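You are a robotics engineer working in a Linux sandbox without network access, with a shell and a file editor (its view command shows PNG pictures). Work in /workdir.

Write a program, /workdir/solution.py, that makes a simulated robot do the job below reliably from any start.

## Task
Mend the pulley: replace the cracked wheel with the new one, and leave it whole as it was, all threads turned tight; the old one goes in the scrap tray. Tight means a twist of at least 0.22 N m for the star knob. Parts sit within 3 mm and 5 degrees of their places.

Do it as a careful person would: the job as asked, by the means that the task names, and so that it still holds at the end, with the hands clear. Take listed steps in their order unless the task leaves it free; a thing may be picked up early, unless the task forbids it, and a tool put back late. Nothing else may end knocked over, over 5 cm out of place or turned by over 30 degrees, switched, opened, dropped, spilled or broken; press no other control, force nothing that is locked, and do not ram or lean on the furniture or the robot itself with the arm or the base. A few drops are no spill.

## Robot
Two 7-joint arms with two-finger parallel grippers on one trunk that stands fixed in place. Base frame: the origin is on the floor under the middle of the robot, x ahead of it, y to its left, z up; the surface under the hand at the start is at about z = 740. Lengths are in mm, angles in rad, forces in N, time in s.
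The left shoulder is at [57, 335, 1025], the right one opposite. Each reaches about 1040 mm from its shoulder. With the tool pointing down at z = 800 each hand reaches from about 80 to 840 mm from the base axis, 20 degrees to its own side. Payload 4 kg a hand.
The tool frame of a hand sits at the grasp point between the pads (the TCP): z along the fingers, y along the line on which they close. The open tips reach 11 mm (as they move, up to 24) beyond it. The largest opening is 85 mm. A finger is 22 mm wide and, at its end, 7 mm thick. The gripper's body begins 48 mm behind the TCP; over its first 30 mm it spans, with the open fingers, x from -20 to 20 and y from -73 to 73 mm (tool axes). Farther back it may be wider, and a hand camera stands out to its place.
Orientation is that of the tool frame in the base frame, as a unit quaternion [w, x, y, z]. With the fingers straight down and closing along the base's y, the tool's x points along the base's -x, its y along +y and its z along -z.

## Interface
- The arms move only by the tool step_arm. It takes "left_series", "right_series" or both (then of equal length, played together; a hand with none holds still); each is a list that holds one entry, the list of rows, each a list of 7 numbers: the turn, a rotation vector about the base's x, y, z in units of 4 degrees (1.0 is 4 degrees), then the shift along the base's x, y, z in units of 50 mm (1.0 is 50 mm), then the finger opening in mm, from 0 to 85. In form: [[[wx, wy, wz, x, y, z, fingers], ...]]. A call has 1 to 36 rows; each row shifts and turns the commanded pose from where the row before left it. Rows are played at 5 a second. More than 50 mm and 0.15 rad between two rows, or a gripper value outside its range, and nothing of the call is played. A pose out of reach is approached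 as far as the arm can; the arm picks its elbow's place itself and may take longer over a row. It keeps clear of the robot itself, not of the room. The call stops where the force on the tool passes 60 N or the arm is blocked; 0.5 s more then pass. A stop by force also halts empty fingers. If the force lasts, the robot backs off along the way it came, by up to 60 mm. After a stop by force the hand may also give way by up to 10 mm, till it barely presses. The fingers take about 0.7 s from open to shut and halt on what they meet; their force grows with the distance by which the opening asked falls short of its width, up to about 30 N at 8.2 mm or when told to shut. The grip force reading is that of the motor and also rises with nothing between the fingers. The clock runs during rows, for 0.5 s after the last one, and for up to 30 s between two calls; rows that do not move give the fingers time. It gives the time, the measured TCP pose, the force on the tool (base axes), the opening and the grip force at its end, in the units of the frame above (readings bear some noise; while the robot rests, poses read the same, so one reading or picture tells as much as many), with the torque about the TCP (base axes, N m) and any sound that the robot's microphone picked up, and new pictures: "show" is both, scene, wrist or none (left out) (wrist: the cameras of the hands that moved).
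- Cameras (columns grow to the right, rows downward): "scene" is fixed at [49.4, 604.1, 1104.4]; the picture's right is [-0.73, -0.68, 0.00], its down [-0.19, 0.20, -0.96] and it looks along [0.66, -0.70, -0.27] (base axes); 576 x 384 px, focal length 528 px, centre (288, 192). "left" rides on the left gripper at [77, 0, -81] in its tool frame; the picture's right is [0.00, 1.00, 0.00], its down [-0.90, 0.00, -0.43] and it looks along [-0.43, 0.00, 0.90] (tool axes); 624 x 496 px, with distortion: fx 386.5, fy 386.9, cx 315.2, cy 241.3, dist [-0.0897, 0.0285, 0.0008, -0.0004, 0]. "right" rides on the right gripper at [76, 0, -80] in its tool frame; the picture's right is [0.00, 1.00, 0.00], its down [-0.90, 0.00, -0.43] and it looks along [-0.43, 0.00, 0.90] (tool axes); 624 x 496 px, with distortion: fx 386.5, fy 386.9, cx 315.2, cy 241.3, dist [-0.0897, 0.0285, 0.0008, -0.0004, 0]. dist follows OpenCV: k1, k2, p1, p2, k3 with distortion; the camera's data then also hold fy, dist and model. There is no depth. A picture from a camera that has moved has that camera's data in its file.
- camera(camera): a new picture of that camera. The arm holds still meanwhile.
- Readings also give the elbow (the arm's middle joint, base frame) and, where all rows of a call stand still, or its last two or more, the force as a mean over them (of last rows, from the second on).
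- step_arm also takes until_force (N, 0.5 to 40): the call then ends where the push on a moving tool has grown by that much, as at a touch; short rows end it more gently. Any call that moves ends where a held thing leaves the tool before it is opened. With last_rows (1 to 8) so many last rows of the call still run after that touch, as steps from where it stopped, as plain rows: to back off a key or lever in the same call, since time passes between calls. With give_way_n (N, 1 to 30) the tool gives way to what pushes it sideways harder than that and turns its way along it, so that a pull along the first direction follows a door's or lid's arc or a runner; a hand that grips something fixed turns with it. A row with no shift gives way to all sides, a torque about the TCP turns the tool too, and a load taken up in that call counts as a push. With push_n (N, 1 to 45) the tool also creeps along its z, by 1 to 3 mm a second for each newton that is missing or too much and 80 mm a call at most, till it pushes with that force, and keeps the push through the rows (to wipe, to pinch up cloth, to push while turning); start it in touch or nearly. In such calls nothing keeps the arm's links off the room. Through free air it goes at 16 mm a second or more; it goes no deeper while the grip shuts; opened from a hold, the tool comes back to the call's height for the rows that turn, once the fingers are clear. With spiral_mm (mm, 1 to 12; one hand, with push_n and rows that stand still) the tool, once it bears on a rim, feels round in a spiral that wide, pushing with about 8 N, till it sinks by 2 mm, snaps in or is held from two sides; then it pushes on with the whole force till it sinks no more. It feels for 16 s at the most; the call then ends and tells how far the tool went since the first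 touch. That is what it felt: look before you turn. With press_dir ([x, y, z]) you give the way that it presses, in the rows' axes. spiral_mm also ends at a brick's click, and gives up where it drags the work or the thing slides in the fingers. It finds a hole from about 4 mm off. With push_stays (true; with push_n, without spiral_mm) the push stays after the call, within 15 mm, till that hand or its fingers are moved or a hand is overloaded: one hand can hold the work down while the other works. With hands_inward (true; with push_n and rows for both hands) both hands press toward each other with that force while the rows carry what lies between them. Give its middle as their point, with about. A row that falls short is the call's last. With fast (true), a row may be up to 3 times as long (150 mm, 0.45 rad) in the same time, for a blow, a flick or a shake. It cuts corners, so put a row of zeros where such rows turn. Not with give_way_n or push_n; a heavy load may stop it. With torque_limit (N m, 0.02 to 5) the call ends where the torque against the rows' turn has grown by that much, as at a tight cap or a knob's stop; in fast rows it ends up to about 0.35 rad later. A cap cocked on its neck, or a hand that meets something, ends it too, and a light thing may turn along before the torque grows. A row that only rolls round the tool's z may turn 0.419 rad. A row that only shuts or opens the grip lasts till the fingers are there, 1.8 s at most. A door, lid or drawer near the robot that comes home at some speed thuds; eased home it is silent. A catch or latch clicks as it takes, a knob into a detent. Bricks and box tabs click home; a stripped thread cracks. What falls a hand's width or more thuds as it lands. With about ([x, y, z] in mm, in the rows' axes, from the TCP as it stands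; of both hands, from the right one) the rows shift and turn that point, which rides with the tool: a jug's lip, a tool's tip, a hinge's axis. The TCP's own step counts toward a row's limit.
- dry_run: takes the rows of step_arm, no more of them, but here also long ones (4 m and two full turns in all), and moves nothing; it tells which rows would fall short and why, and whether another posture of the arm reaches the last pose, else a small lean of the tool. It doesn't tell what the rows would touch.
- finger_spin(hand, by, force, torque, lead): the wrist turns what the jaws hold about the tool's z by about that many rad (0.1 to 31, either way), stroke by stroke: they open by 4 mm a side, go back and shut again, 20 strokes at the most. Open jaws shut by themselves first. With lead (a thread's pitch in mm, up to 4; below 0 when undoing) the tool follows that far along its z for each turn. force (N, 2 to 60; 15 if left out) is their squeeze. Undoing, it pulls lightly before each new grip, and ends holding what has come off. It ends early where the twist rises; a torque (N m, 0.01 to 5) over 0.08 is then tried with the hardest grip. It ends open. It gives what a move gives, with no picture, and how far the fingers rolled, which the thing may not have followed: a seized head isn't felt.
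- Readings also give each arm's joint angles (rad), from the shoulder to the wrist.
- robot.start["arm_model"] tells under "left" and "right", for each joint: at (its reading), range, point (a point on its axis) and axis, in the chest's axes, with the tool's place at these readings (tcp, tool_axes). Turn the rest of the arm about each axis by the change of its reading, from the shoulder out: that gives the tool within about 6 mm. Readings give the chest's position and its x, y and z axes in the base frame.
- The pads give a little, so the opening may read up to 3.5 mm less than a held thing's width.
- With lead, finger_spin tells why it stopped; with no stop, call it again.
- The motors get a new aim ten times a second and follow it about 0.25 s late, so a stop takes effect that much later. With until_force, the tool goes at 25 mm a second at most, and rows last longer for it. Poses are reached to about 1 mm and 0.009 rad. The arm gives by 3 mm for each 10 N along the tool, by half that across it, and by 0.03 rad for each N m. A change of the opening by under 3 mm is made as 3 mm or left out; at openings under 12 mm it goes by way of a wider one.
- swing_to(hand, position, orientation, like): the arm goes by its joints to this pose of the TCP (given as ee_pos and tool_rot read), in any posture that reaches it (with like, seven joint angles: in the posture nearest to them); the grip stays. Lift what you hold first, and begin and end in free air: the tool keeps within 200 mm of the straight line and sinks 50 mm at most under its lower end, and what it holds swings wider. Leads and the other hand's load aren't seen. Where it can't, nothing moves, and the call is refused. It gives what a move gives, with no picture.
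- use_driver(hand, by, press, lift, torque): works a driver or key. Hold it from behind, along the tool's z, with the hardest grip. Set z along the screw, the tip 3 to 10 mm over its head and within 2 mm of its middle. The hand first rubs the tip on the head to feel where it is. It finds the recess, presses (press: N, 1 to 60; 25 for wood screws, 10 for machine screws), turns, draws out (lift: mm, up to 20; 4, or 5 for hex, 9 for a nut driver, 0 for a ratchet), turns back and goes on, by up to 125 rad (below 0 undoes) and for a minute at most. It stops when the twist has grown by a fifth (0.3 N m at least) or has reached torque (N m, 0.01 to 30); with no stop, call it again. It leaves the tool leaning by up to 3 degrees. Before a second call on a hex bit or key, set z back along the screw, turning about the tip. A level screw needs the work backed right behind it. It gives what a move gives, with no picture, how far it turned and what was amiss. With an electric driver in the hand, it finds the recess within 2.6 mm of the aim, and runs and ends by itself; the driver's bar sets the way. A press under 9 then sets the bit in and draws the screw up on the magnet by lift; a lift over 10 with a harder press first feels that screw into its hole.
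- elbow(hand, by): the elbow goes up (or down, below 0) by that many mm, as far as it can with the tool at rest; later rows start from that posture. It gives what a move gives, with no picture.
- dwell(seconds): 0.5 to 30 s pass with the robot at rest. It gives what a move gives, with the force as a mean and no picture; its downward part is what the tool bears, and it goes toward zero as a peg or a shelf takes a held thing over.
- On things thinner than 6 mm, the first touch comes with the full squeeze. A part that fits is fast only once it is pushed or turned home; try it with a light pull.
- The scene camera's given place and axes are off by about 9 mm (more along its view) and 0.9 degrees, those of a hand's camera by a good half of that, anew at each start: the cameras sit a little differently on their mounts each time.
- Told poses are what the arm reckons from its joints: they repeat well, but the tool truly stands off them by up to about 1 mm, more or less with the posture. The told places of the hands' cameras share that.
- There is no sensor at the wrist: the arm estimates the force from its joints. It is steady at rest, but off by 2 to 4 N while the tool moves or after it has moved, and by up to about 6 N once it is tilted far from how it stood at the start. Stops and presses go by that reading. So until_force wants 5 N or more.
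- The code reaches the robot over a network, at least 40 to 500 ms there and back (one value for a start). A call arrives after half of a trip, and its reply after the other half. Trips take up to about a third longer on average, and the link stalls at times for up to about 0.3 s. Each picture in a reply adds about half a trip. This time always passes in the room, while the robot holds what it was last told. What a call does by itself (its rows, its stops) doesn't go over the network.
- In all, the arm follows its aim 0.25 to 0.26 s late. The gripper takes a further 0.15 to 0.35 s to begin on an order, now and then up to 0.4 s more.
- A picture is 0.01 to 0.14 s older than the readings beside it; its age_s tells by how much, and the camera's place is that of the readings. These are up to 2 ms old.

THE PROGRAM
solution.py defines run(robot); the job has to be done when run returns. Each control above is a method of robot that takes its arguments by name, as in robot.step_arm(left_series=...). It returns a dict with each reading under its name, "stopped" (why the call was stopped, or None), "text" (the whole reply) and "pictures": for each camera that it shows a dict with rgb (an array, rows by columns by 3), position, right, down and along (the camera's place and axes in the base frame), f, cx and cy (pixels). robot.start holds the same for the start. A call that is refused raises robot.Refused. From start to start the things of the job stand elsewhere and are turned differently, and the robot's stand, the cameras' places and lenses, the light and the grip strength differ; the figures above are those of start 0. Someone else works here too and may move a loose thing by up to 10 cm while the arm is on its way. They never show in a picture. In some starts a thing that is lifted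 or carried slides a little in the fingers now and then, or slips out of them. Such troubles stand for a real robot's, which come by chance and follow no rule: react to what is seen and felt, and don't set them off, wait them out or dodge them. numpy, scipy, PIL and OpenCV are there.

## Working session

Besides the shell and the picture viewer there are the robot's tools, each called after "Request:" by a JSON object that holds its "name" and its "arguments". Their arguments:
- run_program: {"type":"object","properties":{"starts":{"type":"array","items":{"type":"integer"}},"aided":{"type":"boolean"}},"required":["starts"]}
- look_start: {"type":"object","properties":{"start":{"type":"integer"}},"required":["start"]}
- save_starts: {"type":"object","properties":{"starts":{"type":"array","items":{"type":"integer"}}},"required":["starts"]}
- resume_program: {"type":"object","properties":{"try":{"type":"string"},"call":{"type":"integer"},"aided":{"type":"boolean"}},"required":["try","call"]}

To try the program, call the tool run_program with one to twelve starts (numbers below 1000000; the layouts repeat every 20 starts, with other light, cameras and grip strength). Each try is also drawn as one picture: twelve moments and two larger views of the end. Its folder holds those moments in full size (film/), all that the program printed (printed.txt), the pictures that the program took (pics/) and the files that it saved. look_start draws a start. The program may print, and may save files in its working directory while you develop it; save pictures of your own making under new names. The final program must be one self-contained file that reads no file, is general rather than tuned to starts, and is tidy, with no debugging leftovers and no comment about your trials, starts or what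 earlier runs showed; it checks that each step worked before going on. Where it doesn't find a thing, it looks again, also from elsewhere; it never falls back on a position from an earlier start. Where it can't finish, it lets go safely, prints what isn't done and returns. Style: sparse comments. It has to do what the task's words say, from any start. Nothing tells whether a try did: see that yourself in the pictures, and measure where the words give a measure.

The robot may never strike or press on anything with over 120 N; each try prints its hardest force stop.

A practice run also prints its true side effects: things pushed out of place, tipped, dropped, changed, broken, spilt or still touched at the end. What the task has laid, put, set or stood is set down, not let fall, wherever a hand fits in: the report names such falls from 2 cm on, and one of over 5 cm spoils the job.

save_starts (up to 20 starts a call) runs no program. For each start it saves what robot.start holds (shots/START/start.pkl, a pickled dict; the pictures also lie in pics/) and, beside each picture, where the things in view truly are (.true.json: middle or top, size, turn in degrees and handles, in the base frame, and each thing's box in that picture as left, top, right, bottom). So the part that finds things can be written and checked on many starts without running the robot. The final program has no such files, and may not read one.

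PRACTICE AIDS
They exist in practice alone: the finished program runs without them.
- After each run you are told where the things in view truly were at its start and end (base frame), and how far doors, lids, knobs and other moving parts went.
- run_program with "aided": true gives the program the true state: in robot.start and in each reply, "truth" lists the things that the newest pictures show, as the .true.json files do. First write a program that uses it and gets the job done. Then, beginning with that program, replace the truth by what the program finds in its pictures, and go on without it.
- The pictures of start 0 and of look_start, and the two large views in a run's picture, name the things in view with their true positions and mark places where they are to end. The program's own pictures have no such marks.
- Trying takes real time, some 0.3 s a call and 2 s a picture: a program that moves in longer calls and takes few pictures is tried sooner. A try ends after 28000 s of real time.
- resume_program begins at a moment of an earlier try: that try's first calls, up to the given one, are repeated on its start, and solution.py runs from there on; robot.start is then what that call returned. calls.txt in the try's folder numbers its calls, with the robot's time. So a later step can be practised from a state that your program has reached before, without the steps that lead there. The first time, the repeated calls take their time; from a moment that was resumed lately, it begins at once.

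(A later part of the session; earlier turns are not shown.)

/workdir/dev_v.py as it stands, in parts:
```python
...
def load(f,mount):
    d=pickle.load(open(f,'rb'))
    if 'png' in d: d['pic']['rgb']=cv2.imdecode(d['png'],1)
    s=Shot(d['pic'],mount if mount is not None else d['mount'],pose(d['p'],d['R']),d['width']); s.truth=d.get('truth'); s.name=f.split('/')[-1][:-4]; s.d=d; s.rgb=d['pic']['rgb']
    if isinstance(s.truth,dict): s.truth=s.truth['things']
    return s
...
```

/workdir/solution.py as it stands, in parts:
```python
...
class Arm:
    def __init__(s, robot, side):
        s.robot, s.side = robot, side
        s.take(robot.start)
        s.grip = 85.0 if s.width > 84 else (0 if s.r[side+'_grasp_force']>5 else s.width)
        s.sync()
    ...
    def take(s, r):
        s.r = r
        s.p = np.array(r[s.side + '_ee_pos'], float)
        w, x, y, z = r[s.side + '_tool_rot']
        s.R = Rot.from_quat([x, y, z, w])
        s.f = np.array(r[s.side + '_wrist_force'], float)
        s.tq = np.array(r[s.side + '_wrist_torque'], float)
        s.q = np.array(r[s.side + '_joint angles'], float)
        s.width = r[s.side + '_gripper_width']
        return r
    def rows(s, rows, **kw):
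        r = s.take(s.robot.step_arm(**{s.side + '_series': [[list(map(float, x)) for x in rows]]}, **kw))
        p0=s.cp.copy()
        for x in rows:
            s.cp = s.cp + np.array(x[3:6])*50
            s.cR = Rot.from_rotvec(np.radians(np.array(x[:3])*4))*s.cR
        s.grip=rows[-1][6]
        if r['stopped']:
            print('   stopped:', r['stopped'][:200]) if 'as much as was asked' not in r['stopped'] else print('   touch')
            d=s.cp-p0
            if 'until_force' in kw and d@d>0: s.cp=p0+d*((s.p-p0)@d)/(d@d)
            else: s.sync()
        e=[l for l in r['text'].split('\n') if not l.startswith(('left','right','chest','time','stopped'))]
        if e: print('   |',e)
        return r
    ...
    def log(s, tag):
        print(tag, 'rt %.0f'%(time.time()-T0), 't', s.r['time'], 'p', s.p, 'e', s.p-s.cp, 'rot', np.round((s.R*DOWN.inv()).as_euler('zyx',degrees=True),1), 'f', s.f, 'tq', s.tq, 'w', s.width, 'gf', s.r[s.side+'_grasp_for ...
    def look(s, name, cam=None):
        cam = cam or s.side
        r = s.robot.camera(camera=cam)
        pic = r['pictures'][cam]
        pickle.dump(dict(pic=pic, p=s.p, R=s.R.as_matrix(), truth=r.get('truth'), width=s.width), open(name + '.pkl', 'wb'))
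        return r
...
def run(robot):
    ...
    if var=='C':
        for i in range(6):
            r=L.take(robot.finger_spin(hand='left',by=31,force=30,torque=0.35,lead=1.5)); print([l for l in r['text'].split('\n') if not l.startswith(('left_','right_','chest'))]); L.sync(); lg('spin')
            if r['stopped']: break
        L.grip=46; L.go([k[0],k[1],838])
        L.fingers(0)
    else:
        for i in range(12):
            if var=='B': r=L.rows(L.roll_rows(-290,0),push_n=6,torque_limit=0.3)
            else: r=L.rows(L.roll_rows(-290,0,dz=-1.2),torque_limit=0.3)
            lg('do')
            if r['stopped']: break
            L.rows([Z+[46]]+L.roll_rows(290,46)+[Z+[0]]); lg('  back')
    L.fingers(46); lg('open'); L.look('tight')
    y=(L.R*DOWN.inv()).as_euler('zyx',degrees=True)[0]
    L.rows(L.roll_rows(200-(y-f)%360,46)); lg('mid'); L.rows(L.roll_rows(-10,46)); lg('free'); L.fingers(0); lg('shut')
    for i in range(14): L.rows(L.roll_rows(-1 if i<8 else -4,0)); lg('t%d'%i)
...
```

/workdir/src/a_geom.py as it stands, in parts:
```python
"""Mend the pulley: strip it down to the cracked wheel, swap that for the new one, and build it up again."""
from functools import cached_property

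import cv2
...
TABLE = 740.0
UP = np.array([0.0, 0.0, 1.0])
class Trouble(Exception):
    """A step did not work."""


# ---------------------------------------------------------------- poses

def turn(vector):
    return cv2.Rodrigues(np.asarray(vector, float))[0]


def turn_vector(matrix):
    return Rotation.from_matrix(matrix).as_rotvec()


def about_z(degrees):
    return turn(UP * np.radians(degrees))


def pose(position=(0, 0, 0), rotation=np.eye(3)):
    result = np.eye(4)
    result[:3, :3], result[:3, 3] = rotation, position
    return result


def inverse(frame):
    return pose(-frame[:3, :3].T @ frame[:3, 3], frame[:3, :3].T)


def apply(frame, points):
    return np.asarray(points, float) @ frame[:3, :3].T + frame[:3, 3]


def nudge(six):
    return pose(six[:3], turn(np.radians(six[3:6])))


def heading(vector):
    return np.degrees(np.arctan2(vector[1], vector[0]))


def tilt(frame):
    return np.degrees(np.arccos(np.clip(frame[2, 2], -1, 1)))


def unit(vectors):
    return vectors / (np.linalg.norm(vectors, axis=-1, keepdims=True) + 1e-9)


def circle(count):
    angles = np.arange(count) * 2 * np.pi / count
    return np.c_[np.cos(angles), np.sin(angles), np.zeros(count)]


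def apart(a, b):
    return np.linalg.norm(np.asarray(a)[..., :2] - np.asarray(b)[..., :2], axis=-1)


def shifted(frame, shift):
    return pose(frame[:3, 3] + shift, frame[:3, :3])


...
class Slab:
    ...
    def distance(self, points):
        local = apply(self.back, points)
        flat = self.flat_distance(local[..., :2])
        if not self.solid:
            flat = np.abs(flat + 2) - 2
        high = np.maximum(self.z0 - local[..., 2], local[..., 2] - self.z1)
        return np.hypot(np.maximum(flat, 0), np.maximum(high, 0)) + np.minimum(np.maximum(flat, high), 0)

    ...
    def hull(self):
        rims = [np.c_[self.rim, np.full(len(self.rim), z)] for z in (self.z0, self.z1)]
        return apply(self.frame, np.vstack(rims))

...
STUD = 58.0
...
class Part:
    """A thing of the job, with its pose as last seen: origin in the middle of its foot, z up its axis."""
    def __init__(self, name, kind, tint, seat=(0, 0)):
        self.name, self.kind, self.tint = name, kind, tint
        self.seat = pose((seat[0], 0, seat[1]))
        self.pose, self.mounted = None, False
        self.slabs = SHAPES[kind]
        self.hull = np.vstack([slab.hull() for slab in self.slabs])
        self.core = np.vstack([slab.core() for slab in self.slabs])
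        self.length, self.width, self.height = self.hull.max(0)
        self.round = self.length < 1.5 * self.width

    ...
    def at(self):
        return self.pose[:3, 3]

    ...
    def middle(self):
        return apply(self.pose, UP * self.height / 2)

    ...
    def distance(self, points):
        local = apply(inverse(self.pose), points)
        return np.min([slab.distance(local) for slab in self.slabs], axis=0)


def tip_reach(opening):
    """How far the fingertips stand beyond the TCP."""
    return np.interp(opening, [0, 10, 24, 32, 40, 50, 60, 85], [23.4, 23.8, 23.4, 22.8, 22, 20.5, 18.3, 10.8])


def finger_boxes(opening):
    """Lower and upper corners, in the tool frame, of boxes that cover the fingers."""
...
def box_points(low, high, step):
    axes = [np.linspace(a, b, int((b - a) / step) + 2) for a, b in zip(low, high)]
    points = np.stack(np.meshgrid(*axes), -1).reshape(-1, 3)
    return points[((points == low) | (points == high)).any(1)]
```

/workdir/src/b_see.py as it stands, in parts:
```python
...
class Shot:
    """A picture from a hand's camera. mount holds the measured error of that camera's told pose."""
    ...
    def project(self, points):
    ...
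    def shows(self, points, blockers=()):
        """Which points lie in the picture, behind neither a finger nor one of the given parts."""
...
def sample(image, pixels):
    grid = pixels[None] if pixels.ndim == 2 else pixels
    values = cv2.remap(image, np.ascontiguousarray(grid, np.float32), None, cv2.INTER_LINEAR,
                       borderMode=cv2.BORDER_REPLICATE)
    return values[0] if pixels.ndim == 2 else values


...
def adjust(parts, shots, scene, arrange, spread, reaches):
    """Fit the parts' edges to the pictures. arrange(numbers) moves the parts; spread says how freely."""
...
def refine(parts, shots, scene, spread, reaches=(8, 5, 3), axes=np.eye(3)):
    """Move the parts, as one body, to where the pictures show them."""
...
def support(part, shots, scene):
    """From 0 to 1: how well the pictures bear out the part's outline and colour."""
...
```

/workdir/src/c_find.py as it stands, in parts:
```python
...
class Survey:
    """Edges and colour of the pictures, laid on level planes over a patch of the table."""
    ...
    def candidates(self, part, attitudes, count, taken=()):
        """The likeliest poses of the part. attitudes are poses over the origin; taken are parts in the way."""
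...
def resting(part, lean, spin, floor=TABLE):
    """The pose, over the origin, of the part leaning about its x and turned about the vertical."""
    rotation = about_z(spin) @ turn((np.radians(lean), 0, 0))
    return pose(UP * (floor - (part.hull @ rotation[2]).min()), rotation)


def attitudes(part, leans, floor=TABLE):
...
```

```bash
cd /workdir && cat > src/d_arm.py <<'EOF'
# ---------------------------------------------------------------- arms

DOWN = np.diag([-1.0, 1.0, -1.0])
HAND_LENGTH = 309.5
FULL_STRETCH = 731.0
WRIST_TURN = 155.0


def hand_pose(position, yaw, lean=(0, 0, 0)):
    return pose(position, turn(lean) @ about_z(yaw) @ DOWN)


def yaw_and_lean(tool):
    lean = unit(np.cross(-UP, tool[:3, 2])) * np.arccos(np.clip(-tool[2, 2], -1, 1))
    return heading(turn(-lean) @ -tool[:3, 0]), lean


@lru_cache(maxsize=None)
def hand_points(opening):
    """Points, in the tool frame, on the fingers, the gripper's body and the camera."""
    fingers = [box_points(low, high, 5 if high[2] > 0 else 9) for low, high in finger_boxes(opening)]
    body = box_points((-42, -42, -200), (42, 42, -78), 20)
    camera = box_points((40, -26, -125), (102, 26, -62), 12)
    return np.vstack(fingers + [body, camera])


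class Arm:
    def __init__(self, robot, side):
        self.robot, self.side = robot, side
        self.sign = 1 if side == 'left' else -1
        self.shoulder = np.add(robot.start['chest position'], (60, 330 * self.sign, 0))
        self.mount = np.zeros(6)
        self.load = self.held = self.held_width = None
        self.read(robot.start)
        self.aim, self.opening = self.tool, min(self.width, 85)

    def read(self, reply):
        w, x, y, z = reply[self.side + '_tool_rot']
        self.tool = pose(reply[self.side + '_ee_pos'], Rotation.from_quat([x, y, z, w]).as_matrix())
        self.width = reply[self.side + '_gripper_width']
        self.twist = reply[self.side + '_wrist_torque'][2]
        self.joints = reply[self.side + '_joint angles']

    def easy_yaw(self, position):
        """The hand's yaw there with the last joint in the middle of its range."""
        return heading(position[:3] - self.shoulder) + 180

    def wound(self, tool):
        """How far the wrist is turned from the middle of its range."""
        return (yaw_and_lean(tool)[0] - self.easy_yaw(tool[:, 3]) + 180) % 360 - 180

    def stretch(self, tool):
        return np.linalg.norm(tool[:3, 3] - HAND_LENGTH * tool[:3, 2] - self.shoulder)

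    def stance(self, position, wound):
        """A pose at that place, leaning outward no more than it takes to reach it."""
        position = np.asarray(position, float)
        axis = unit(np.cross(position - self.shoulder, UP))
        for angle in np.radians(np.arange(0, 50, 0.5)):
            tool = hand_pose(position, self.easy_yaw(position) + wound, axis * angle)
            if self.stretch(tool) < FULL_STRETCH - 7:
                return tool
        return self.stance(position - 30 * unit(position - self.shoulder) * (1, 1, 0), wound)

    def path(self, goal, via=None, step=20):
        """Poses from here to the goal that keep the wrist inside its range."""
        (yaw, lean), start, end = yaw_and_lean(self.aim), self.aim[:3, 3], goal[:3, 3]
        felt = self.easy_yaw(start) - self.sign * np.degrees(self.joints[6])
        yaw += 360 * round((felt - yaw) / 360)
        swing, tip = self.easy_yaw(end) + self.wound(goal) - yaw, yaw_and_lean(goal)[1] - lean
        corners = np.array([start, end if via is None else via, end])
        run = np.r_[0, np.cumsum(np.linalg.norm(np.diff(corners, axis=0), axis=1) + 1e-6)]
        count = 1 + int(max(run[-1] / step, (np.radians(abs(swing)) + np.linalg.norm(tip)) / 0.135))
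        return [hand_pose([np.interp(t * run[-1], run, line) for line in corners.T], yaw + t * swing, lean + t * tip)
                for t in np.linspace(0, 1, count + 1)]

    def rows_through(self, poses, step):
        rows = []
        for a, b in zip([self.aim] + poses, poses):
            spin, shift = turn_vector(b[:3, :3] @ a[:3, :3].T), b[:3, 3] - a[:3, 3]
            count = 1 + int(max(np.linalg.norm(shift) / step, np.linalg.norm(spin) / 0.145))
            rows += [[*np.degrees(spin) / 4 / count, *shift / 50 / count, self.opening]] * count
        return rows

    def play(self, rows, **options):
        """Play the rows; tell why they were stopped, if they were."""
        stopped = None
        while rows and not stopped:
            batch, rows = np.array(rows[:36], float), rows[36:]
            try:
                reply = self.robot.step_arm(**{self.side + '_series': [batch.tolist()]}, **options)
            except self.robot.Refused as refusal:
                raise Trouble(f'a move was refused: {refusal}')
            self.read(reply)
            stopped, self.opening = reply['stopped'], batch[-1, 6]
            for row in batch:
                self.aim = pose(self.aim[:3, 3] + 50 * row[3:6], turn(np.radians(4 * row[:3])) @ self.aim[:3, :3])
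            if stopped and 'line' in stopped:
                way = unit(batch[:, 3:6].sum(0))
                self.aim = shifted(self.aim, way * (way @ (self.tool - self.aim)[:3, 3]))
            if stopped and 'line' not in stopped or self.off(self.aim) > 4:
                self.aim = self.tool
            if self.load and (self.width < 0.6 * self.held_width or 'left the tool' in (stopped or '')):
                part, self.load = self.load, None
                part.pose, part.lost = self.tool @ self.held, True
                raise Trouble(f'the {part.name} slipped out of the fingers')
            if self.load:
                self.load.pose = self.tool @ self.held
        return stopped

    def off(self, goal):
        """How far the hand is from that pose, a degree counting as two millimetres."""
        error = inverse(goal) @ self.tool
        return max(np.linalg.norm(error[:3, 3]), 2 * np.degrees(np.linalg.norm(turn_vector(error[:3, :3]))))

    def follow(self, poses, step=30):
        """Move through free air."""
        for leg in (poses, poses[-1:], poses[-1:]):
            stopped = self.play(self.rows_through(leg, step))
            if stopped:
                raise Trouble(f'the {self.side} arm was stopped: {stopped}')
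            error = inverse(self.aim) @ self.tool
            self.aim = self.aim @ pose(0.35 * error[:3, 3], turn(0.35 * turn_vector(error[:3, :3])))
            if self.off(poses[-1]) < 2.2:
                return
        raise Trouble(f'the {self.side} arm did not get there')

    def feel(self, goal, step=4, force=7):
        """Move straight and gently; tell how far short of the goal a touch stopped the hand."""
        short = np.inf
        for _ in range(4):
            if not self.play(self.rows_through([goal], step), until_force=force):
                return 0
            before, short = short, np.linalg.norm((goal - self.tool)[:3, 3])
            if before - short < 1.2:
                break
        return short

    def fingers(self, opening):
        self.play([[0, 0, 0, 0, 0, 0, opening]])

    def let_go(self):
        self.load = None
        self.fingers(min(self.width + 14, 85))

    def roll_rows(self, degrees, opening, rise=0.0):
        count = 1 + int(abs(degrees) / 23.5)
        return [[*-self.aim[:3, 2] * degrees / 4 / count, 0, 0, rise / 50 / count, opening]] * count

    def look(self):
        picture = self.robot.camera(camera=self.side)['pictures'][self.side]
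        return Shot(picture, self.mount, self.tool, self.width)


EOF
cat > src/e_bench.py <<'EOF'
# ---------------------------------------------------------------- what lies where

STUD_TOP = TABLE + 79
SEEN = 0.3
LEANS = {'knob': (0, 54, 90, 180), 'hanger': (0, 106), 'spacer': (0, 90), 'ring': (0, 90),
         'wheel': (0,), 'plate': (0,), 'tray': (0,)}


class Chart:
    """A map of the table."""
    LOW, HIGH = np.array([150, -700]), np.array([1150, 850])

    def __init__(self, cell, value):
        self.cell = cell
        self.values = np.full(((self.HIGH - self.LOW) // cell).astype(int), value, np.float32)

    def cells(self, points):
        return np.clip(np.round((points[..., :2] - self.LOW) / self.cell), 0, np.array(self.values.shape) - 1).astype(np.int32)

    def points(self):
        xy = np.moveaxis(np.indices(self.values.shape), 0, -1) * self.cell + self.LOW
        return np.dstack([xy, np.full(self.values.shape, TABLE)])

    def __call__(self, points):
        cells = self.cells(np.asarray(points))
        return self.values[cells[..., 0], cells[..., 1]]


class Bench:
    """The parts, and the bare table between them. The frame's x points to the stud of the cracked wheel."""

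    def __init__(self):
        self.nest = Part('nest', 'nest', 'dark')
        self.frame = Part('frame', 'frame', 'red')
        self.old = Part('cracked wheel', 'wheel', 'pale', (STUD, 8))
        self.new = Part('new wheel', 'wheel', 'dark', (STUD, 8))
        self.sound = Part('sound wheel', 'wheel', 'dark', (-STUD, 8))
        self.rings = [Part('thrust ring', 'ring', 'yellow', (x, 40)) for x in (STUD, -STUD)]
        self.plate = Part('side plate', 'plate', 'red', (0, 50))
        self.spacers = [Part('spacer', 'spacer', 'pale', (x, 54)) for x in (STUD, -STUD)]
        self.hanger = Part('hanger', 'hanger', 'pale', (0, 63))
        self.knobs = [Part('star knob', 'knob', 'dark', (x, 67)) for x in (STUD, -STUD)]
        self.tray = Part('scrap tray', 'tray', 'yellow')
        whole = [self.frame, self.old, self.sound, *self.rings, self.plate, *self.spacers, self.hanger, *self.knobs]
        for part in whole:
            part.mounted = True
        self.parts = whole + [self.nest, self.new, self.tray]
        self.room = Chart(5, 100)

    @property
    def scene(self):
        return [part for part in self.parts if not part.lost]

    @property
    def pulley(self):
        return [part for part in self.scene if part.mounted]

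    def place_pulley(self, frame):
        for part in self.parts:
            if part.mounted or part is self.nest:
                part.pose, part.lost = frame @ part.seat, False

    def seat(self, part):
        return self.frame.pose @ part.seat

    def relief(self, margin, without=None, cell=1):
        """The height of whatever is known to stand on the table, grown sideways by the margin."""
        chart = Chart(cell, TABLE)
        hulls = [(apply(part.pose, slab.hull()), slab.solid)
                 for part in self.scene if part is not without for slab in part.slabs]
        for points, solid in sorted(hulls, key=lambda pair: pair[0][:, 2].max()):
            outline, top = cv2.convexHull(chart.cells(points)[:, ::-1].copy()), points[:, 2].max()
            cv2.polylines(chart.values, [outline], True, top, max(1, round(2 * margin / cell)))
            if solid:
                cv2.fillConvexPoly(chart.values, outline, top)
        return chart

    def chart_room(self, shots):
        """Map how far each place is from anything that is not bare table."""
        points, seen, marked = self.room.points(), False, False
        for shot in shots:
            colour = cv2.GaussianBlur(shot.colour, (0, 0), 1.2) + 0.02
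            green = colour[..., 1]
            rough = cv2.morphologyEx(np.log(green), cv2.MORPH_GRADIENT, np.ones((5, 5))) > 0.13
            odd = rough | (green < 0.55) | (np.abs(colour / green[..., None] - 1).max(-1) > 0.12)
            pixels = shot.project(points)
            inside = sample(shot.window, pixels) > 0.99
            seen, marked = seen | inside, marked | inside & (sample(odd.astype(np.float32), pixels) > 0.5)
        self.room.values = ndimage.distance_transform_edt(seen & ~marked) * self.room.cell

    def spots(self, part, attitude):
        """Free places for the part in that attitude, the handiest first."""
        points = self.room.points()
        gap = Chart(self.room.cell, 0)
        gap.values = ndimage.distance_transform_edt(self.relief(0, part, gap.cell).values <= TABLE) * gap.cell
        spine = np.linspace(-1, 1, 7)[:, None] * attitude[:3, 0] * (0 if part.round else part.length - part.width)
        spare = np.min([np.minimum(self.room(points + step) - 8, gap(points + step)) for step in spine], axis=0)
        spare -= part.width
        cost = apart(points, self.seat(part)[:, 3]) + 2 * np.maximum(points[..., 0] - self.frame.at[0] + 40, 0)
        cost += np.where(spare < 14, np.inf, 10 * np.maximum(28 - spare, 0))
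        for _ in range(12):
            best = np.unravel_index(np.argmin(cost), cost.shape)
            if np.isfinite(cost[best]):
                yield shifted(attitude, points[best] * (1, 1, 0))
            cost[apart(points, points[best]) < 55] = np.inf

    def forbid(self, place):
        self.room.values = np.minimum(self.room.values, apart(self.room.points(), place))

    def measure(self, part, shots):
        """Fit the part to the pictures from about where it is; tell how well it fits."""
        scene, tries = self.scene, []
        for spin in (0, -20, 20) if part.kind == 'knob' else (0,):
            tries.append(part.pose @ pose(rotation=about_z(spin)))
        for i, part.pose in enumerate(tries):
            refine([part], shots, scene, (5, 5, 1, 0, 0, 5), (12, 7))
            refine([part], shots, scene, (3, 3, 3, 5, 5, 5), (6, 4, 3))
            tries[i] = support(part, shots, scene), part.pose
        part.pose = max(tries, key=lambda pair: pair[0])[1]
        if part.kind in ('ring', 'spacer') and tilt(part.pose) > 90:
            part.pose = part.pose @ pose(UP * part.height, turn((np.pi, 0, 0)))
        if tilt(part.pose) < 8 and np.abs(part.hull[:, :2] @ part.pose[2, :2]).max() < 1.8:
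            part.pose = pose(part.middle - UP * part.height / 2, about_z(heading(part.pose[:, 0])))
            refine([part], shots, scene, (2, 2, 2, 0, 0, 2), (4, 3))
        return support(part, shots, scene)

    def measure_pulley(self, shots):
        firm = [part for part in self.pulley if part.kind != 'knob']
        before = self.frame.pose
        refine(firm, shots, self.scene, (3, 3, 1, 0, 0, 2), (10, 6, 4, 3))
        for part in self.pulley:
            if part not in firm:
                part.pose = self.frame.pose @ inverse(before) @ part.pose
        return max(support(part, shots, self.scene) for part in firm)

    def calibrate(self, mount, shots):
        """Find the error of a camera's told pose, and the pulley's place, from views of the whole pulley."""
        start, yaw, outlines = self.frame.pose, heading(self.frame.pose[:, 0]), []
        guesses = [resting(self.plate, 0, yaw + spin, self.plate.at[2]) for spin in range(-6, 7, 2)]
        for shot in shots:
            for frame in Survey([shot], 'red', self.frame.at, 150, 2).candidates(self.plate, guesses, 1):
                outlines.append((shot, shot.project(apply(frame, self.plate.core / 2))))

        def arrange(numbers):
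            mount[:] = numbers[:6]
            self.place_pulley(start @ nudge((*numbers[6:8], 0, 0, 0, numbers[8])))

        def misses(numbers):
            arrange(numbers)
            points = apply(self.plate.pose, self.plate.core / 2)
            return np.concatenate([numbers / spread] + [(shot.project(points) - seen).ravel() / 8 for shot, seen in outlines])

        spread = np.array([6, 6, 6, 0.7, 0.7, 0.7, 15, 15, 4])
        rough = least_squares(misses, np.zeros(9), loss='soft_l1', x_scale=spread).x
        firm = [part for part in self.pulley if part.kind != 'knob']
        adjust(firm, shots, self.scene, lambda numbers: arrange(rough + numbers), spread, (12, 9, 6, 4, 3, 3))
        refine([self.nest], shots, self.scene, (1, 1, 0, 0, 0, 1))
        return min(support(self.plate, [shot], self.scene) for shot in shots)


EOF
cat > src/f_plan.py <<'EOF'
# ---------------------------------------------------------------- choosing grips

# Height of the grip on the part, its width, how far the fingertips pass it, and its turns about the part's axis.
ANY = range(0, 360, 15)
GRIPS = {'knob': [(17, 34.5, 8.6, ANY)], 'wheel': [(27, 29.5, 4.5, ANY)], 'ring': [(4.5, 25, 2.9, ANY)],
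         'spacer': [(4.5, 23, 2.9, ANY)], 'plate': [(8, 14, 2.6, (0, 180))],
         'hanger': [(23, 8, 14, (0, 180)), (21, 38, 4, (90, 270))]}
Plan = namedtuple('Plan', 'arm width start end goal final')


def lean_of(tool):
    return 180 - tilt(tool)


class Planner:
    """Finds an arm and a grip that can take a part from where it lies to a goal."""

    def __init__(self, bench, arms, part):
        self.bench, self.arms, self.part = bench, arms, part
        self.relief = bench.relief(2, part)

    def effort(self, arm, tool):
        stretch = arm.stretch(shifted(tool, UP * max(20, STUD_TOP + 45 - tool[2, 3])))
        lean, wound = lean_of(tool), arm.wound(tool)
        if stretch > FULL_STRETCH or lean > 58 or abs(wound) > WRIST_TURN - max(lean - 25, 0):
            return np.inf
        crowded = max(0, 40 - self.bench.room(apply(tool, (105, 0, -80)))) / 8 + 6 * max(tool[0, 0] - 0.2, 0)
        return lean + max(stretch - 690, 0) / 8 + crowded + abs(wound) / 100

    def gap(self, tool, width):
        """How far the hand, shut and open, stays above everything else."""
        points = apply(tool, np.vstack([hand_points(round(width)), hand_points(round(width + 14))]))
        return (points[:, 2] - self.relief(points)).min()

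    @cached_property
    def grips(self):
        part, options = self.part, []
        upright = tilt(part.pose) < 3
        for rank, arm in enumerate(self.arms):
            first = heading(part.pose[:3, :3].T @ (-arm.tool[:3, 0] if upright else UP)) if part.round else 0
            for height, width, depth, spins in GRIPS[part.kind][:1 if upright else None]:
                for spin, pitch in product(spins, range(-30, 31, 3) if upright else range(-180, 180, 6)):
                    grip = pose(UP * height, about_z(first + spin) @ DOWN @ turn((0, np.radians(pitch), 0)))
                    tool = part.pose @ grip @ pose(UP * (depth - tip_reach(width)))
                    if abs(tool[2, 1]) < 0.6 and tool[2, 2] < -0.5:
                        cost = self.effort(arm, tool) + abs(pitch) / 2 + 100 * abs(tool[2, 1]) + 2.5 * rank
                        options.append((cost + abs(arm.wound(tool) - arm.wound(arm.tool)) / 90, arm, width, tool))
        return sorted((option for option in options if np.isfinite(option[0])), key=lambda option: option[0])

    def cleared(self, tool, width):
        """The grip, raised a little if the fingertips need it; None if there is no room for the hand."""
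        gap = self.gap(tool, width)
        for rise in np.arange(0, 2.1 + 11 * np.sin(np.radians(lean_of(tool)))):
            raised = shifted(tool, UP * rise)
            if gap + rise > 0.7 and self.part.distance(apply(raised, hand_points(round(width + 8)))).min() > 1:
                return raised
        return None

    def ending(self, arm, width, start, goal, slack=0.0):
        """The easiest pose of the hand that brings the part, gripped at start, to the goal."""
        grip, ends = inverse(self.part.pose) @ start, []
        if self.part.round:
            goal = goal @ pose(rotation=about_z(-heading(grip[:, 1]) + (180 if grip[2, 0] * grip[2, 2] > 2 else 0)))
        flips = (0, 180) if tilt(goal) > 3 else (0,)
        for spin, flip in product(ANY if self.part.round or slack > 5 else (0,), flips):
            turned = pose(goal[:3, 3], about_z(spin) @ goal[:3, :3] @ about_z(flip))
            end = turned @ grip
            ends.append((self.effort(arm, end) + abs(arm.wound(end) - arm.wound(start)) / 90, end, turned))
        for cost, end, turned in sorted(ends, key=lambda option: option[0]):
            if np.isfinite(cost):
                rise = max(0, 0.3 - self.gap(end, width))
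                if rise <= slack:
                    return shifted(end, UP * rise), shifted(turned, UP * rise)
        return None

    def plan(self, goal, final, slack=0.0):
        ranked = []
        for cost, arm, width, tool in self.grips:
            pitch = lean_of(inverse(self.part.pose) @ tool)
            if abs(pitch - tilt(goal)) < (13 if final else 56):
                far = arm.stretch(hand_pose((*goal[:2, 3], STUD_TOP + 45), 0))
                if far < FULL_STRETCH + 5 * pitch:
                    ranked.append((cost + max(far - 690, 0) / 8, arm, width, tool))
        for _, arm, width, tool in sorted(ranked, key=lambda option: option[0])[:60]:
            start = self.cleared(tool, width)
            ending = None if start is None else self.ending(arm, width, start, goal, slack)
            if ending:
                return Plan(arm, width, start, *ending, final)
        return None

    def aside(self):
        """A plan that sets the part on a free place, as nearly upright as one grip can bring it."""
        part, now = self.part, tilt(self.part.pose)
        for lean in [0] + [lean for lean in (25, 54, 90) if lean < now - 20] + [now]:
            attitude = resting(part, lean, heading(self.bench.frame.pose[:, 0]))
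            for spot in self.bench.spots(part, attitude):
                plan = self.plan(spot, False, 10 if now > 20 else 3)
                if plan:
                    return plan
        raise Trouble(f'no hand can get at the {part.name}')


EOF
cat > src/g_job.py <<'EOF'
# ---------------------------------------------------------------- the job

PITCH = 1.5
THREAD = 9.0
STROKE = 280.0


class Job:
    def __init__(self, robot):
        self.robot, self.bench = robot, Bench()
        self.arms = [Arm(robot, 'left'), Arm(robot, 'right')]

    # -- getting about

    def travel(self, arm, goal):
        """Bring the hand to the goal, over everything on the way; far places are reached from the robot's side."""
        bench, via = self.bench, None
        if not bench.frame.lost:
            near, far = sorted((arm.aim[:3, 3], goal[:3, 3]), key=lambda point: point[0])
            if far[0] > max(near[0], bench.frame.at[0]) + 30:
                via = np.array([max(near[0], bench.frame.at[0]), far[1], far[2]])
        path = arm.path(goal, via, 20 if arm.load else 30)
        body = hand_points(round(arm.width))
        if arm.load:
            body = np.vstack([body, apply(arm.held, np.vstack([arm.load.hull, arm.load.hull * (0.5, 0.5, 1),
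                                                               arm.load.hull * (1, 0, 1)]))])
        else:
            body = np.vstack([body, hand_points(round(arm.opening))])
        relief, needed = bench.relief(10, arm.load, 2), []
        for frame in path:
            points = apply(frame, body)
            needed.append(frame[2, 3] + (np.maximum(relief(points) + 9, TABLE + 45) - points[:, 2]).max())
        places = np.array([frame[:3, 3] for frame in path])
        heights = np.maximum((needed - 0.6 * apart(places[:, None], places)).max(1), places[:, 2])
        arm.follow([shifted(frame, UP * (z - frame[2, 3])) for frame, z in zip(path, heights)] + [goal], 36)

    def retire(self, arm):
        self.travel(arm, arm.stance(arm.shoulder + (350, 20 * arm.sign, 20), 0))

    def use(self, arm):
        """Make it the working arm, with the other out of its way."""
        if arm is not self.arms[0]:
            self.retire(self.arms[0])
            self.arms.reverse()
        return arm

    def nearest_arm(self, point):
        return self.use(min(self.arms, key=lambda arm: max(apart(arm.shoulder, point), 670)))

    def view(self, arm, position, wound):
        if not arm.load:
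            arm.opening = 85
        self.travel(arm, arm.stance(position, np.clip(wound, -WRIST_TURN, WRIST_TURN)))
        return arm.look()

    def close_views(self, arm, point, wound):
        """Two pictures of a point: from straight above, and from where the hand will come down on it."""
        over = np.array([point[0], point[1], max(point[2] + 45, TABLE + 75)])
        forward = arm.stance(over, wound)[:3, 0] * (1, 1, 0)
        return [self.view(arm, over - forward * back, wound) for back in (50, 0)]

    # -- finding things

    def find_pulley(self):
        bench, plate = self.bench, self.bench.plate
        for x, y in ((600, 90), (700, 60), (480, 90), (620, 300), (600, -160), (760, 220)):
            arm = self.nearest_arm((x, y))
            shots = [self.view(arm, (x, y, TABLE + 320), -WRIST_TURN * arm.sign)]
            survey, fits = Survey(shots, 'red', (x + 30, y), 360, 3), []
            for frame in survey.candidates(plate, attitudes(plate, [0], TABLE + plate.seat[2, 3]), 4):
                bench.place_pulley(frame @ inverse(plate.seat))
                refine([bench.frame, bench.nest, bench.old, bench.sound, plate], shots, bench.scene, (8, 8, 6, 1, 1, 4))
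                fit = np.mean([support(part, shots, bench.scene) for part in (plate, bench.nest)])
                fits.append((fit, pose((*plate.at[:2], TABLE), about_z(heading(plate.pose[:, 0])))))
            fit, frame = max(fits, key=lambda pair: pair[0], default=(0, None))
            if fit > SEEN:
                return bench.place_pulley(frame)
        raise Trouble('the pulley was not found')

    def find_cracked_side(self, shots):
        """The cracked wheel is the bleached one."""
        bench, light = self.bench, []
        for wheel in (bench.old, bench.sound):
            face = apply(wheel.pose, 40 * circle(60) + 21.5 * UP)
            seen = [sample(shot.colour, shot.project(face))[shot.shows(face, bench.scene)] for shot in shots]
            light.append(np.median(np.vstack(seen)))
        if max(light) < 1.3 * min(light):
            raise Trouble('neither wheel stands out as the cracked one')
        if light[0] < light[1]:
            bench.place_pulley(bench.frame.pose @ pose(rotation=about_z(180)))

    def look_around(self):
        bench = self.bench
        overview = [Shot(self.robot.start['pictures'][arm.side], arm.mount, arm.tool, arm.width) for arm in self.arms]
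        self.retire(self.arms[1])
        self.find_pulley()
        for arm in list(self.arms):
            self.use(arm)
            for height in (155, 180, 165):
                shots = [self.view(arm, bench.frame.at + UP * height, wound * arm.sign) for wound in (-145, -50, 50, 145)]
                if bench.calibrate(arm.mount, shots) > SEEN:
                    break
            else:
                raise Trouble(f'the {arm.side} camera could not make out the pulley')
            self.find_cracked_side(shots)
            for x, y in ((-140, 150), (0, 260)):
                overview.append(self.view(arm, bench.frame.at + (x, y * arm.sign, 310), WRIST_TURN * arm.sign))
        bench.chart_room(overview)
        for part in (bench.tray, bench.new):
            if not self.spot(part, overview, bench.frame.at, 520):
                self.sweep(part)

    def spot(self, part, shots, centre, radius):
        """Search the pictures for the part."""
        bench, before = self.bench, part.pose
        survey = Survey(shots, part.tint, centre, radius, max(1.5, radius / 170))
        guesses = survey.candidates(part, attitudes(part, LEANS[part.kind]), 6, bench.scene)
        if before is not None and part.kind != 'tray':
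            survey = Survey(shots, part.tint, bench.frame.at, 125 + part.length, 1.5)
            for floor in (29, 40, 54, 67, 77):
                guesses += survey.candidates(part, attitudes(part, LEANS[part.kind], TABLE + floor), 2, bench.scene)
            guesses.append(bench.seat(part))
        best = SEEN, before
        for part.pose in guesses:
            fit = bench.measure(part, shots)
            core = apply(part.pose, part.core)
            if fit > best[0] and not any((other.distance(core) < -1).mean() > 0.2 for other in bench.scene):
                best = fit, part.pose
        part.pose, part.lost = best[1], best[0] == SEEN
        if not part.lost and not part.round and part.pose[:3, 0] @ bench.frame.pose[:3, 0] < 0:
            part.pose = part.pose @ pose(rotation=about_z(180))
        return not part.lost

    def sweep(self, part):
        """Look for the part all over the table."""
        for side in (1, -1):
            for x, y in ((-120, 120), (40, 200), (40, 380), (-120, 380)):
                centre = self.bench.frame.at + (x, y * side, 0)
                centre[1] = max(centre[1], -360)
                arm = self.nearest_arm(centre)
                shots = [self.view(arm, centre + UP * 310, wound * arm.sign) for wound in (-100, 20, 140)]
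                if self.spot(part, shots, centre, 300):
                    return
        raise Lost(f'the {part.name} was not found')

    def search(self, part):
        """Look for a part that has dropped or was moved: first around where it last was."""
        centre = np.array([min(part.at[0], self.bench.frame.at[0]), part.at[1], TABLE + 190])
        arm = self.nearest_arm(centre)
        first = -1 if arm.wound(arm.tool) < 0 else 1
        shots = [self.view(arm, centre, wound * first) for wound in (135, 45, -45, -135)]
        if not self.spot(part, shots, centre, 240):
            self.sweep(part)

    def inspect(self, arm, part, wound):
        """Measure the part from near by; it counts as lost if it is not there."""
        bench = self.bench
        shots = self.close_views(arm, (*part.middle[:2], part.points[:, 2].max()), wound)
        part.mounted = False
        if apart(part.at, bench.frame.at) < STUD + 15:
            bench.measure_pulley(shots)
        before = part.pose
        if bench.measure(part, shots) < SEEN:
            part.pose, part.lost = before, True
            raise Trouble(f'the {part.name} is not where it was')
        part.mounted = self.on_stud(part)

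    def inspect_pulley(self, arm, tool):
        if self.bench.measure_pulley(self.close_views(arm, (*tool[:2, 3], STUD_TOP), arm.wound(tool))) < SEEN:
            raise Trouble('the pulley is not where it was')

    def inspect_load(self, arm):
        """Measure how the part sits in the fingers."""
        part, shots = arm.load, [arm.look()]
        scene, tries = [part], []
        for slide in (0, 4):
            part.pose = shifted(arm.tool @ arm.held, -UP * slide)
            refine([part], shots, scene, (2, 1, 2, 0, 5, 1), (14, 9, 6, 4, 3), arm.tool[:3, :3])
            tries.append((support(part, shots, scene) - slide / 200, part.pose))
        fit, found = max(tries, key=lambda pair: pair[0])
        if fit > SEEN:
            arm.held = inverse(arm.tool) @ found
        part.pose = arm.tool @ arm.held
        return fit > SEEN

    # -- telling where a part has got to

    def above_seat(self, part):
        return part.at[2] - self.bench.seat(part)[2, 3]

    def on_stud(self, part):
        error = inverse(self.bench.seat(part)) @ part.pose
        aligned = part.round or abs(heading(error[:, 0])) < 3
        return aligned and apart(error[:, 3], (0, 0)) < 2.5 and tilt(error) < 4 and -2.5 < error[2, 3] < 80

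    def seated(self, part):
        return self.on_stud(part) and self.above_seat(part) < (THREAD if part.kind == 'knob' else 0) + 2.2

    def laid_aside(self, part):
        clear = min(other.distance(part.points).min() for other in self.bench.pulley if other is not part) > 12
        return clear and tilt(part.pose) < 3 and abs(part.at[2] - TABLE) < 3

    def scrapped(self, part):
        points = apply(inverse(self.bench.tray.pose), part.points)
        return (np.abs(points[:, :2]) < self.bench.tray.slabs[0].half).all() and points[:, 2].min() < 9

    # -- moving parts

    def grip(self, arm, tool, width):
        arm.opening = width + 14
        self.travel(arm, shifted(tool, UP * 24))
        if arm.feel(tool) > 2:
            raise Trouble('something is in the way of the fingers')
        arm.fingers(0)
        if abs(arm.width - width) > 4:
            raise Trouble('the fingers did not close on the part')

    def pick(self, part, plan):
        arm = plan.arm
        self.grip(arm, plan.start, plan.width)
        arm.load, arm.held, arm.held_width = part, inverse(arm.tool) @ part.pose, arm.width
        rise = STUD_TOP + 9 - part.at[2] if part.mounted else 12
        part.mounted = False
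        if arm.feel(shifted(arm.aim, UP * rise), force=14) > 3:
            arm.feel(plan.start)
            arm.let_go()
            raise Trouble(f'the {part.name} is stuck')

    def hover(self, arm, goal, rise):
        """Bring the held part above its goal, making up for any slide in the fingers; give the hand's last pose."""
        for _ in range(3):
            end = goal @ inverse(arm.held)
            self.travel(arm, shifted(end, UP * rise))
            self.inspect_load(arm)
            end = goal @ inverse(arm.held)
            if arm.off(shifted(end, UP * rise)) < 4:
                break
        arm.follow([shifted(end, UP * rise)])
        return end

    def lay_down(self, arm, goal):
        end = self.hover(arm, goal, 14)
        if arm.feel(shifted(end, -UP * 6), 3) > 11:
            self.bench.forbid(goal[:3, 3])
            raise Trouble('the place is not free')
        arm.let_go()

    def thread_on(self, arm, goal):
        """Lower the held part over the studs, feeling for its holes where it catches."""
        for _ in range(3):
            end = self.hover(arm, goal, STUD_TOP + 9 - goal[2, 3])
            for _ in range(4):
                below = shifted(arm.aim, UP * (end[2, 3] - 4 - arm.aim[2, 3]))
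                if arm.feel(below, 3) < 5.8:
                    return arm.let_go()
                caught = arm.tool[2, 3]
                arm.play([[0] * 7] * 2, push_n=9, spiral_mm=3, press_dir=[0, 0, -1])
                if arm.tool[2, 3] > caught - 1.5:
                    break
            arm.feel(shifted(arm.aim, UP * (STUD_TOP + 9 - arm.load.at[2])), force=14)
        raise Trouble(f'the {arm.load.name} does not go on')

    def recover(self):
        """Get the working hand empty and clear."""
        arm = self.arms[0]
        for _ in range(3):
            try:
                if arm.load:
                    self.unload(arm)
                elif arm.opening == 0 and arm.width > 3:
                    arm.let_go()
                return self.travel(arm, arm.stance((*arm.tool[:2, 3], max(arm.tool[2, 3], TABLE + 150)),
                                                   np.clip(arm.wound(arm.tool), -WRIST_TURN, WRIST_TURN)))
            except Trouble as trouble:
                print(trouble)

    def unload(self, arm):
        part = arm.load
        planner = Planner(self.bench, [arm], part)
        for lean in (0, tilt(part.pose)):
            for spot in self.bench.spots(part, resting(part, lean, heading(self.bench.frame.pose[:, 0]))):
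                ending = planner.ending(arm, arm.width, arm.tool, spot, 10)
                if ending:
                    return self.lay_down(arm, ending[1])
        raise Trouble(f'there is no free place for the {part.name}')

    def bring(self, part, arrived, target=None):
        """Move the part until it is seen to have arrived: to its seat, to the tray or, with no target, aside."""
        bench = self.bench
        for _ in range(12):
            try:
                for thing in (part, target):
                    if thing and thing.lost:
                        self.search(thing)
                        thing.mounted = thing is part and self.on_stud(part)
                if arrived(part):
                    return
                plan = self.plan(part, target)
                arm = self.use(plan.arm)
                if plan.final and target is bench.frame:
                    self.inspect_pulley(arm, plan.end)
                self.inspect(arm, part, arm.wound(plan.start))
                plan = self.plan(part, target)
                if plan.arm is not arm:
                    continue
                self.pick(part, plan)
                if plan.final and target is bench.frame:
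                    self.thread_on(arm, plan.goal)
                else:
                    self.lay_down(arm, self.over_tray(arm, plan) if plan.final else plan.goal)
                self.inspect(arm, part, arm.wound(arm.tool))
            except Lost:
                raise
            except Trouble as trouble:
                print(trouble)
                self.recover()
        raise Trouble(f'the {part.name} could not be brought to its place')

    def plan(self, part, target):
        planner, plan = Planner(self.bench, self.arms, part), None
        if target is self.bench.tray:
            plan = planner.plan(shifted(target.pose, UP * 4), True)
        elif target:
            plan = planner.plan(shifted(self.bench.seat(part), UP * THREAD * (part.kind == 'knob')), True, 1)
        return plan or planner.aside()

    def over_tray(self, arm, plan):
        """Check, with the wheel in hand, that the tray is still there; give the wheel's place in it."""
        tray = self.bench.tray
        shots = [self.view(arm, tray.at + (x, 0, 190), arm.wound(plan.end)) for x in (-60, 0)]
        before = tray.pose
        if self.bench.measure(tray, shots) < SEEN:
            tray.pose, tray.lost = before, True
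            raise Trouble('the tray is not where it was')
        return pose(tray.at + UP * 4, plan.goal[:3, :3])

    # -- the star knobs

    def take_knob(self, knob, wound):
        arm = self.nearest_arm(knob.at)
        self.inspect(arm, knob, wound)
        if not knob.mounted:
            raise Trouble('the star knob is off its stud')
        height, width, depth, _ = GRIPS['knob'][0]
        place = knob.at + UP * (height - depth + tip_reach(width))
        self.grip(arm, hand_pose(place, arm.easy_yaw(place) + wound), width)
        return arm

    def spin(self, knob, way, strokes):
        """Turn the knob up (way 1) or down (-1) its thread; tell whether it went tight."""
        arm = self.take_knob(knob, -way * STROKE / 2)
        for stroke in range(strokes):
            if stroke:
                shut = [0] * 7
                if arm.play([shut[:6] + [48]] + arm.roll_rows(-way * STROKE, 48) + [shut]) or arm.width < 30:
                    raise Trouble('the fingers lost the star knob')
            height = arm.aim[2, 3]
            rows = arm.roll_rows(way * STROKE, 0, way * PITCH * STROKE / 360)
            stopped = arm.play(rows, **({'torque_limit': 0.45} if way < 0 else {}))
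            above = np.clip(self.above_seat(knob) + arm.aim[2, 3] - height, 0, THREAD)
            knob.pose = shifted(knob.pose, UP * (above - self.above_seat(knob)))
            if stopped:
                break
        arm.let_go()
        return bool(stopped)

    def take_off_knob(self, knob):
        lead = PITCH * STROKE / 360
        for _ in range(4):
            self.spin(knob, 1, int(np.ceil(max(THREAD - self.above_seat(knob), 0) / lead)) + 1)
            self.inspect(self.arms[0], knob, STROKE / 2)
            if self.above_seat(knob) > THREAD - 1:
                return self.bring(knob, self.laid_aside)
        raise Trouble('the star knob does not come off')

    def wring(self, knob):
        """Twist the seated knob in small steps; give the twist that it took."""
        arm = self.take_knob(knob, 60)
        loaded, slack = [], []
        arm.let_go()
        for _ in range(5):
            arm.play(arm.roll_rows(-4, arm.opening))
            slack.append(arm.twist)
        arm.fingers(0)
        for _ in range(12):
            arm.play(arm.roll_rows(-4, 0))
            loaded.append(arm.twist - np.mean(slack))
            if len(loaded) > 2 and np.mean(loaded[-3:]) > 0.55:
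                break
        arm.let_go()
        return np.mean(loaded[len(loaded) // 2:])

    def put_on_knob(self, knob):
        for _ in range(6):
            try:
                self.bring(knob, self.seated, self.bench.frame)
                if self.spin(knob, -1, 5) and self.wring(knob) > 0.3 and self.above_seat(knob) < 1.5:
                    return
            except Lost:
                raise
            except Trouble as trouble:
                print(trouble)
                self.recover()
        raise Trouble('the star knob does not go tight')

    # -- all of it

    def steps(self):
        bench = self.bench
        stack = [bench.hanger, *bench.spacers[::-1], bench.plate, bench.rings[0]]
        yield 'find the things', self.look_around
        for knob in bench.knobs:
            yield 'take off a star knob', partial(self.take_off_knob, knob)
        for part in stack:
            yield f'take off the {part.name}', partial(self.bring, part, self.laid_aside)
        yield 'put the cracked wheel in the scrap tray', partial(self.bring, bench.old, self.scrapped, bench.tray)
        for part in [bench.new] + stack[::-1]:
            yield f'put on the {part.name}', partial(self.bring, part, self.seated, bench.frame)
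        for knob in bench.knobs[::-1]:
            yield 'put on and tighten a star knob', partial(self.put_on_knob, knob)


def run(robot):
    job = Job(robot)
    steps = list(job.steps())
    try:
        while steps:
            steps[0][1]()
            steps.pop(0)
    except Trouble as trouble:
        print(f'Stopped: {trouble}. Not done: ' + '; '.join(name for name, _ in steps) + '.')
    job.recover()
    try:
        job.retire(job.arms[0])
    except Trouble as trouble:
        print(trouble)
EOF
python3 - <<'EOF'
s=open('/workdir/src/a_geom.py').read()
s=s.replace("from functools import cached_property\n","from collections import namedtuple\nfrom functools import cached_property, lru_cache, partial\nfrom itertools import product\n")
s=s.replace("self.pose, self.mounted = None, False","self.pose, self.mounted, self.lost = None, False, True")
s=s.replace('''    """A step did not work."""
''','''    """A step did not work."""


class Lost(Trouble):
    """A part is nowhere to be seen."""
''')
open('/workdir/src/a_geom.py','w').write(s)
EOF
cat > dev_log.py <<'EOF'


# ======================= development only
import sys, time, pickle, traceback
np.set_printoptions(precision=2, suppress=True, linewidth=250)
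DEV = dict(t0=time.time(), n=0, call=0, depth=0, truth={}, job=None, t=0, quiet=0)
def _fmt(v):
    if isinstance(v, Part): return f'<{v.name}{"" if not v.seat[0,3] else "A" if v.seat[0,3]>0 else "B"}>'
    if isinstance(v, Arm): return v.side
    if isinstance(v, Plan): return f'plan({v.arm.side} {_fmt(v.start)} w{v.arm.wound(v.start):.0f} -> {_fmt(v.end)} w{v.arm.wound(v.end):.0f} {v.final})'
    if isinstance(v, np.ndarray) and v.shape == (4, 4):
        return f'[{v[0,3]:.1f} {v[1,3]:.1f} {v[2,3]:.1f} h{heading(v[:,0]):.1f} t{tilt(v):.1f}]'
    if isinstance(v, Shot): return f'#{getattr(v,"n","s")}'
    if isinstance(v, (list, tuple)): return '(' + ','.join(_fmt(x) for x in v) + ')'
    if isinstance(v, float): return f'{v:.2f}'
    if callable(v): return v.__name__
    return str(v)
def _say(*a): print(f'{DEV["call"]:4d} {DEV["t"]:6.1f} ' + ' ' * DEV['depth'] + ' '.join(map(str, a)))
_NAMES = {'new wheel': 'wheel', 'sound wheel': 'wheel', 'frame': 'pulley frame'}
def _true(part):
    ts = DEV['truth'].get(_NAMES.get(part.name, part.name))
    if not ts or part.pose is None: return ''
    mid = apply(part.pose, UP * {'knob': 12, 'frame': 39.5, 'hanger': 21}.get(part.kind, part.height / 2))
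    t = min(ts, key=lambda t: np.linalg.norm(mid - t['centre']))
    return f'TRUE {t["centre"]} h{t["yaw"]} t{t["tilt"]} err {np.round(mid - t["centre"], 1)}'
def _wrap(cls, name, enter=False, show=None):
    f = getattr(cls, name)
    def g(self, *a, **k):
        head = f'{name}({", ".join(_fmt(x) for x in a)})'
        if enter: _say(head, f'rt {time.time()-DEV["t0"]:.0f} cpu {time.process_time():.0f}')
        DEV['depth'] += 1
        try: r = f(self, *a, **k)
        finally: DEV['depth'] -= 1
        if not enter or r is not None or show: _say(head if not enter else name, '=', _fmt(r), show(self, *a) if show else '')
        return r
    g.__name__ = name
    setattr(cls, name, g)
_pp = lambda self, part, *a: _fmt(part.pose) + ' ' + _true(part)
for _n in 'bring take_off_knob put_on_knob search sweep recover spin wring thread_on lay_down pick'.split(): _wrap(Job, _n, True)
_wrap(Job, 'plan'); _wrap(Job, 'spot', True, _pp); _wrap(Bench, 'measure', show=_pp)
_wrap(Job, 'find_pulley', show=lambda s: _pp(s, s.bench.frame))
_wrap(Bench, 'measure_pulley', show=lambda s, *a: _pp(s, s.frame))
_wrap(Bench, 'calibrate', show=lambda s, m, *a: str(m) + _pp(s, s.frame))
_wrap(Job, 'inspect_load', show=lambda s, arm: f'held {arm.held[:3,3]} ax {np.degrees(arm.held[:2,2])} ' + _pp(s, arm.load))
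_wrap(Arm, 'feel', show=lambda s, *a: _fmt(s.tool))
_look = Arm.look
def _look2(self):
    shot = _look(self); shot.n = DEV['n']; DEV['n'] += 1
    pic = dict(DEV['pic'][self.side]); png = cv2.imencode('.png', np.asarray(pic.pop('rgb')))[1]
    parts = [(p.name, p.kind, p.tint, p.pose, p.mounted, p.lost) for p in DEV['job'].bench.parts]
    pickle.dump(dict(pic=pic, png=png, p=self.tool[:3, 3], R=self.tool[:3, :3], width=self.width, mount=self.mount.copy(), side=self.side,
                     parts=parts, truth=sum(DEV['truth'].values(), []), load=self.load and DEV['job'].bench.parts.index(self.load)), open(f's{shot.n:03d}.pkl', 'wb'))
    return shot
Arm.look = _look2
_init = Job.__init__
def _init2(self, robot): DEV['job'] = self; _init(self, robot)
Job.__init__ = _init2
class _Robot:
    def __init__(s, robot): s.r = robot; s.start = robot.start; s.Refused = robot.Refused; s.raw = open('raw.txt', 'w', buffering=1)
    def __getattr__(s, name):
        def f(**k):
            if 'hook' in DEV: 
                r = DEV['hook'](s.r, name, k)
            else: r = getattr(s.r, name)(**k)
            DEV['call'] += 1; DEV['t'] = r.get('time', DEV['t'])
            if r.get('pictures'): DEV['pic'] = r['pictures']
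            t = r.get('truth')
            if t:
                DEV['truth'] = {}
                for x in (t['things'] if isinstance(t, dict) else t):
                    if 'centre' in x: DEV['truth'].setdefault(x['name'], []).append(x)
            if name == 'step_arm':
                side = 'left' if 'left_series' in k else 'right'
                opts = {a: b for a, b in k.items() if 'series' not in a}
                print(DEV['call'], r['time'], side, len(k[side + '_series'][0]), opts, r[side + '_ee_pos'], 'f', r[side + '_wrist_force'], 'tq', r[side + '_wrist_torque'],
                      'w', r[side + '_gripper_width'], r[side + '_grasp_force'], 'q', r[side + '_joint angles'], 'el', r[side + '_elbow'], (r['stopped'] or '')[:90], file=s.raw)
                extra = [l for l in r['text'].split('\n') if not l.startswith(('left', 'right', 'chest', 'time', 'stops so')) and 'as much as was asked' not in l]
                if extra: _say('  |', ' | '.join(extra)[:260])
            return r
        return f
_run = run
def run(robot):
    out = sys.stdout; sys.stdout = open('log.txt', 'w', buffering=1)
    try: _run(_Robot(robot))
    except Exception: traceback.print_exc(file=sys.stdout); print('CRASH', file=out)
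    _say('END', f'rt {time.time()-DEV["t0"]:.0f} cpu {time.process_time():.0f}')
    sys.stdout = out
    print(''.join(l for l in open('log.txt') if not l[:4].strip().isdigit())[-500:])
EOF
cat > build.sh <<'EOF'
#!/bin/bash
cd /workdir; cat src/[a-h]*.py "$@" > solution.py; python3 -m py_compile solution.py && wc -l solution.py
EOF
chmod +x build.sh; ./build.sh dev_log.py
```

```text
1430 solution.py
```

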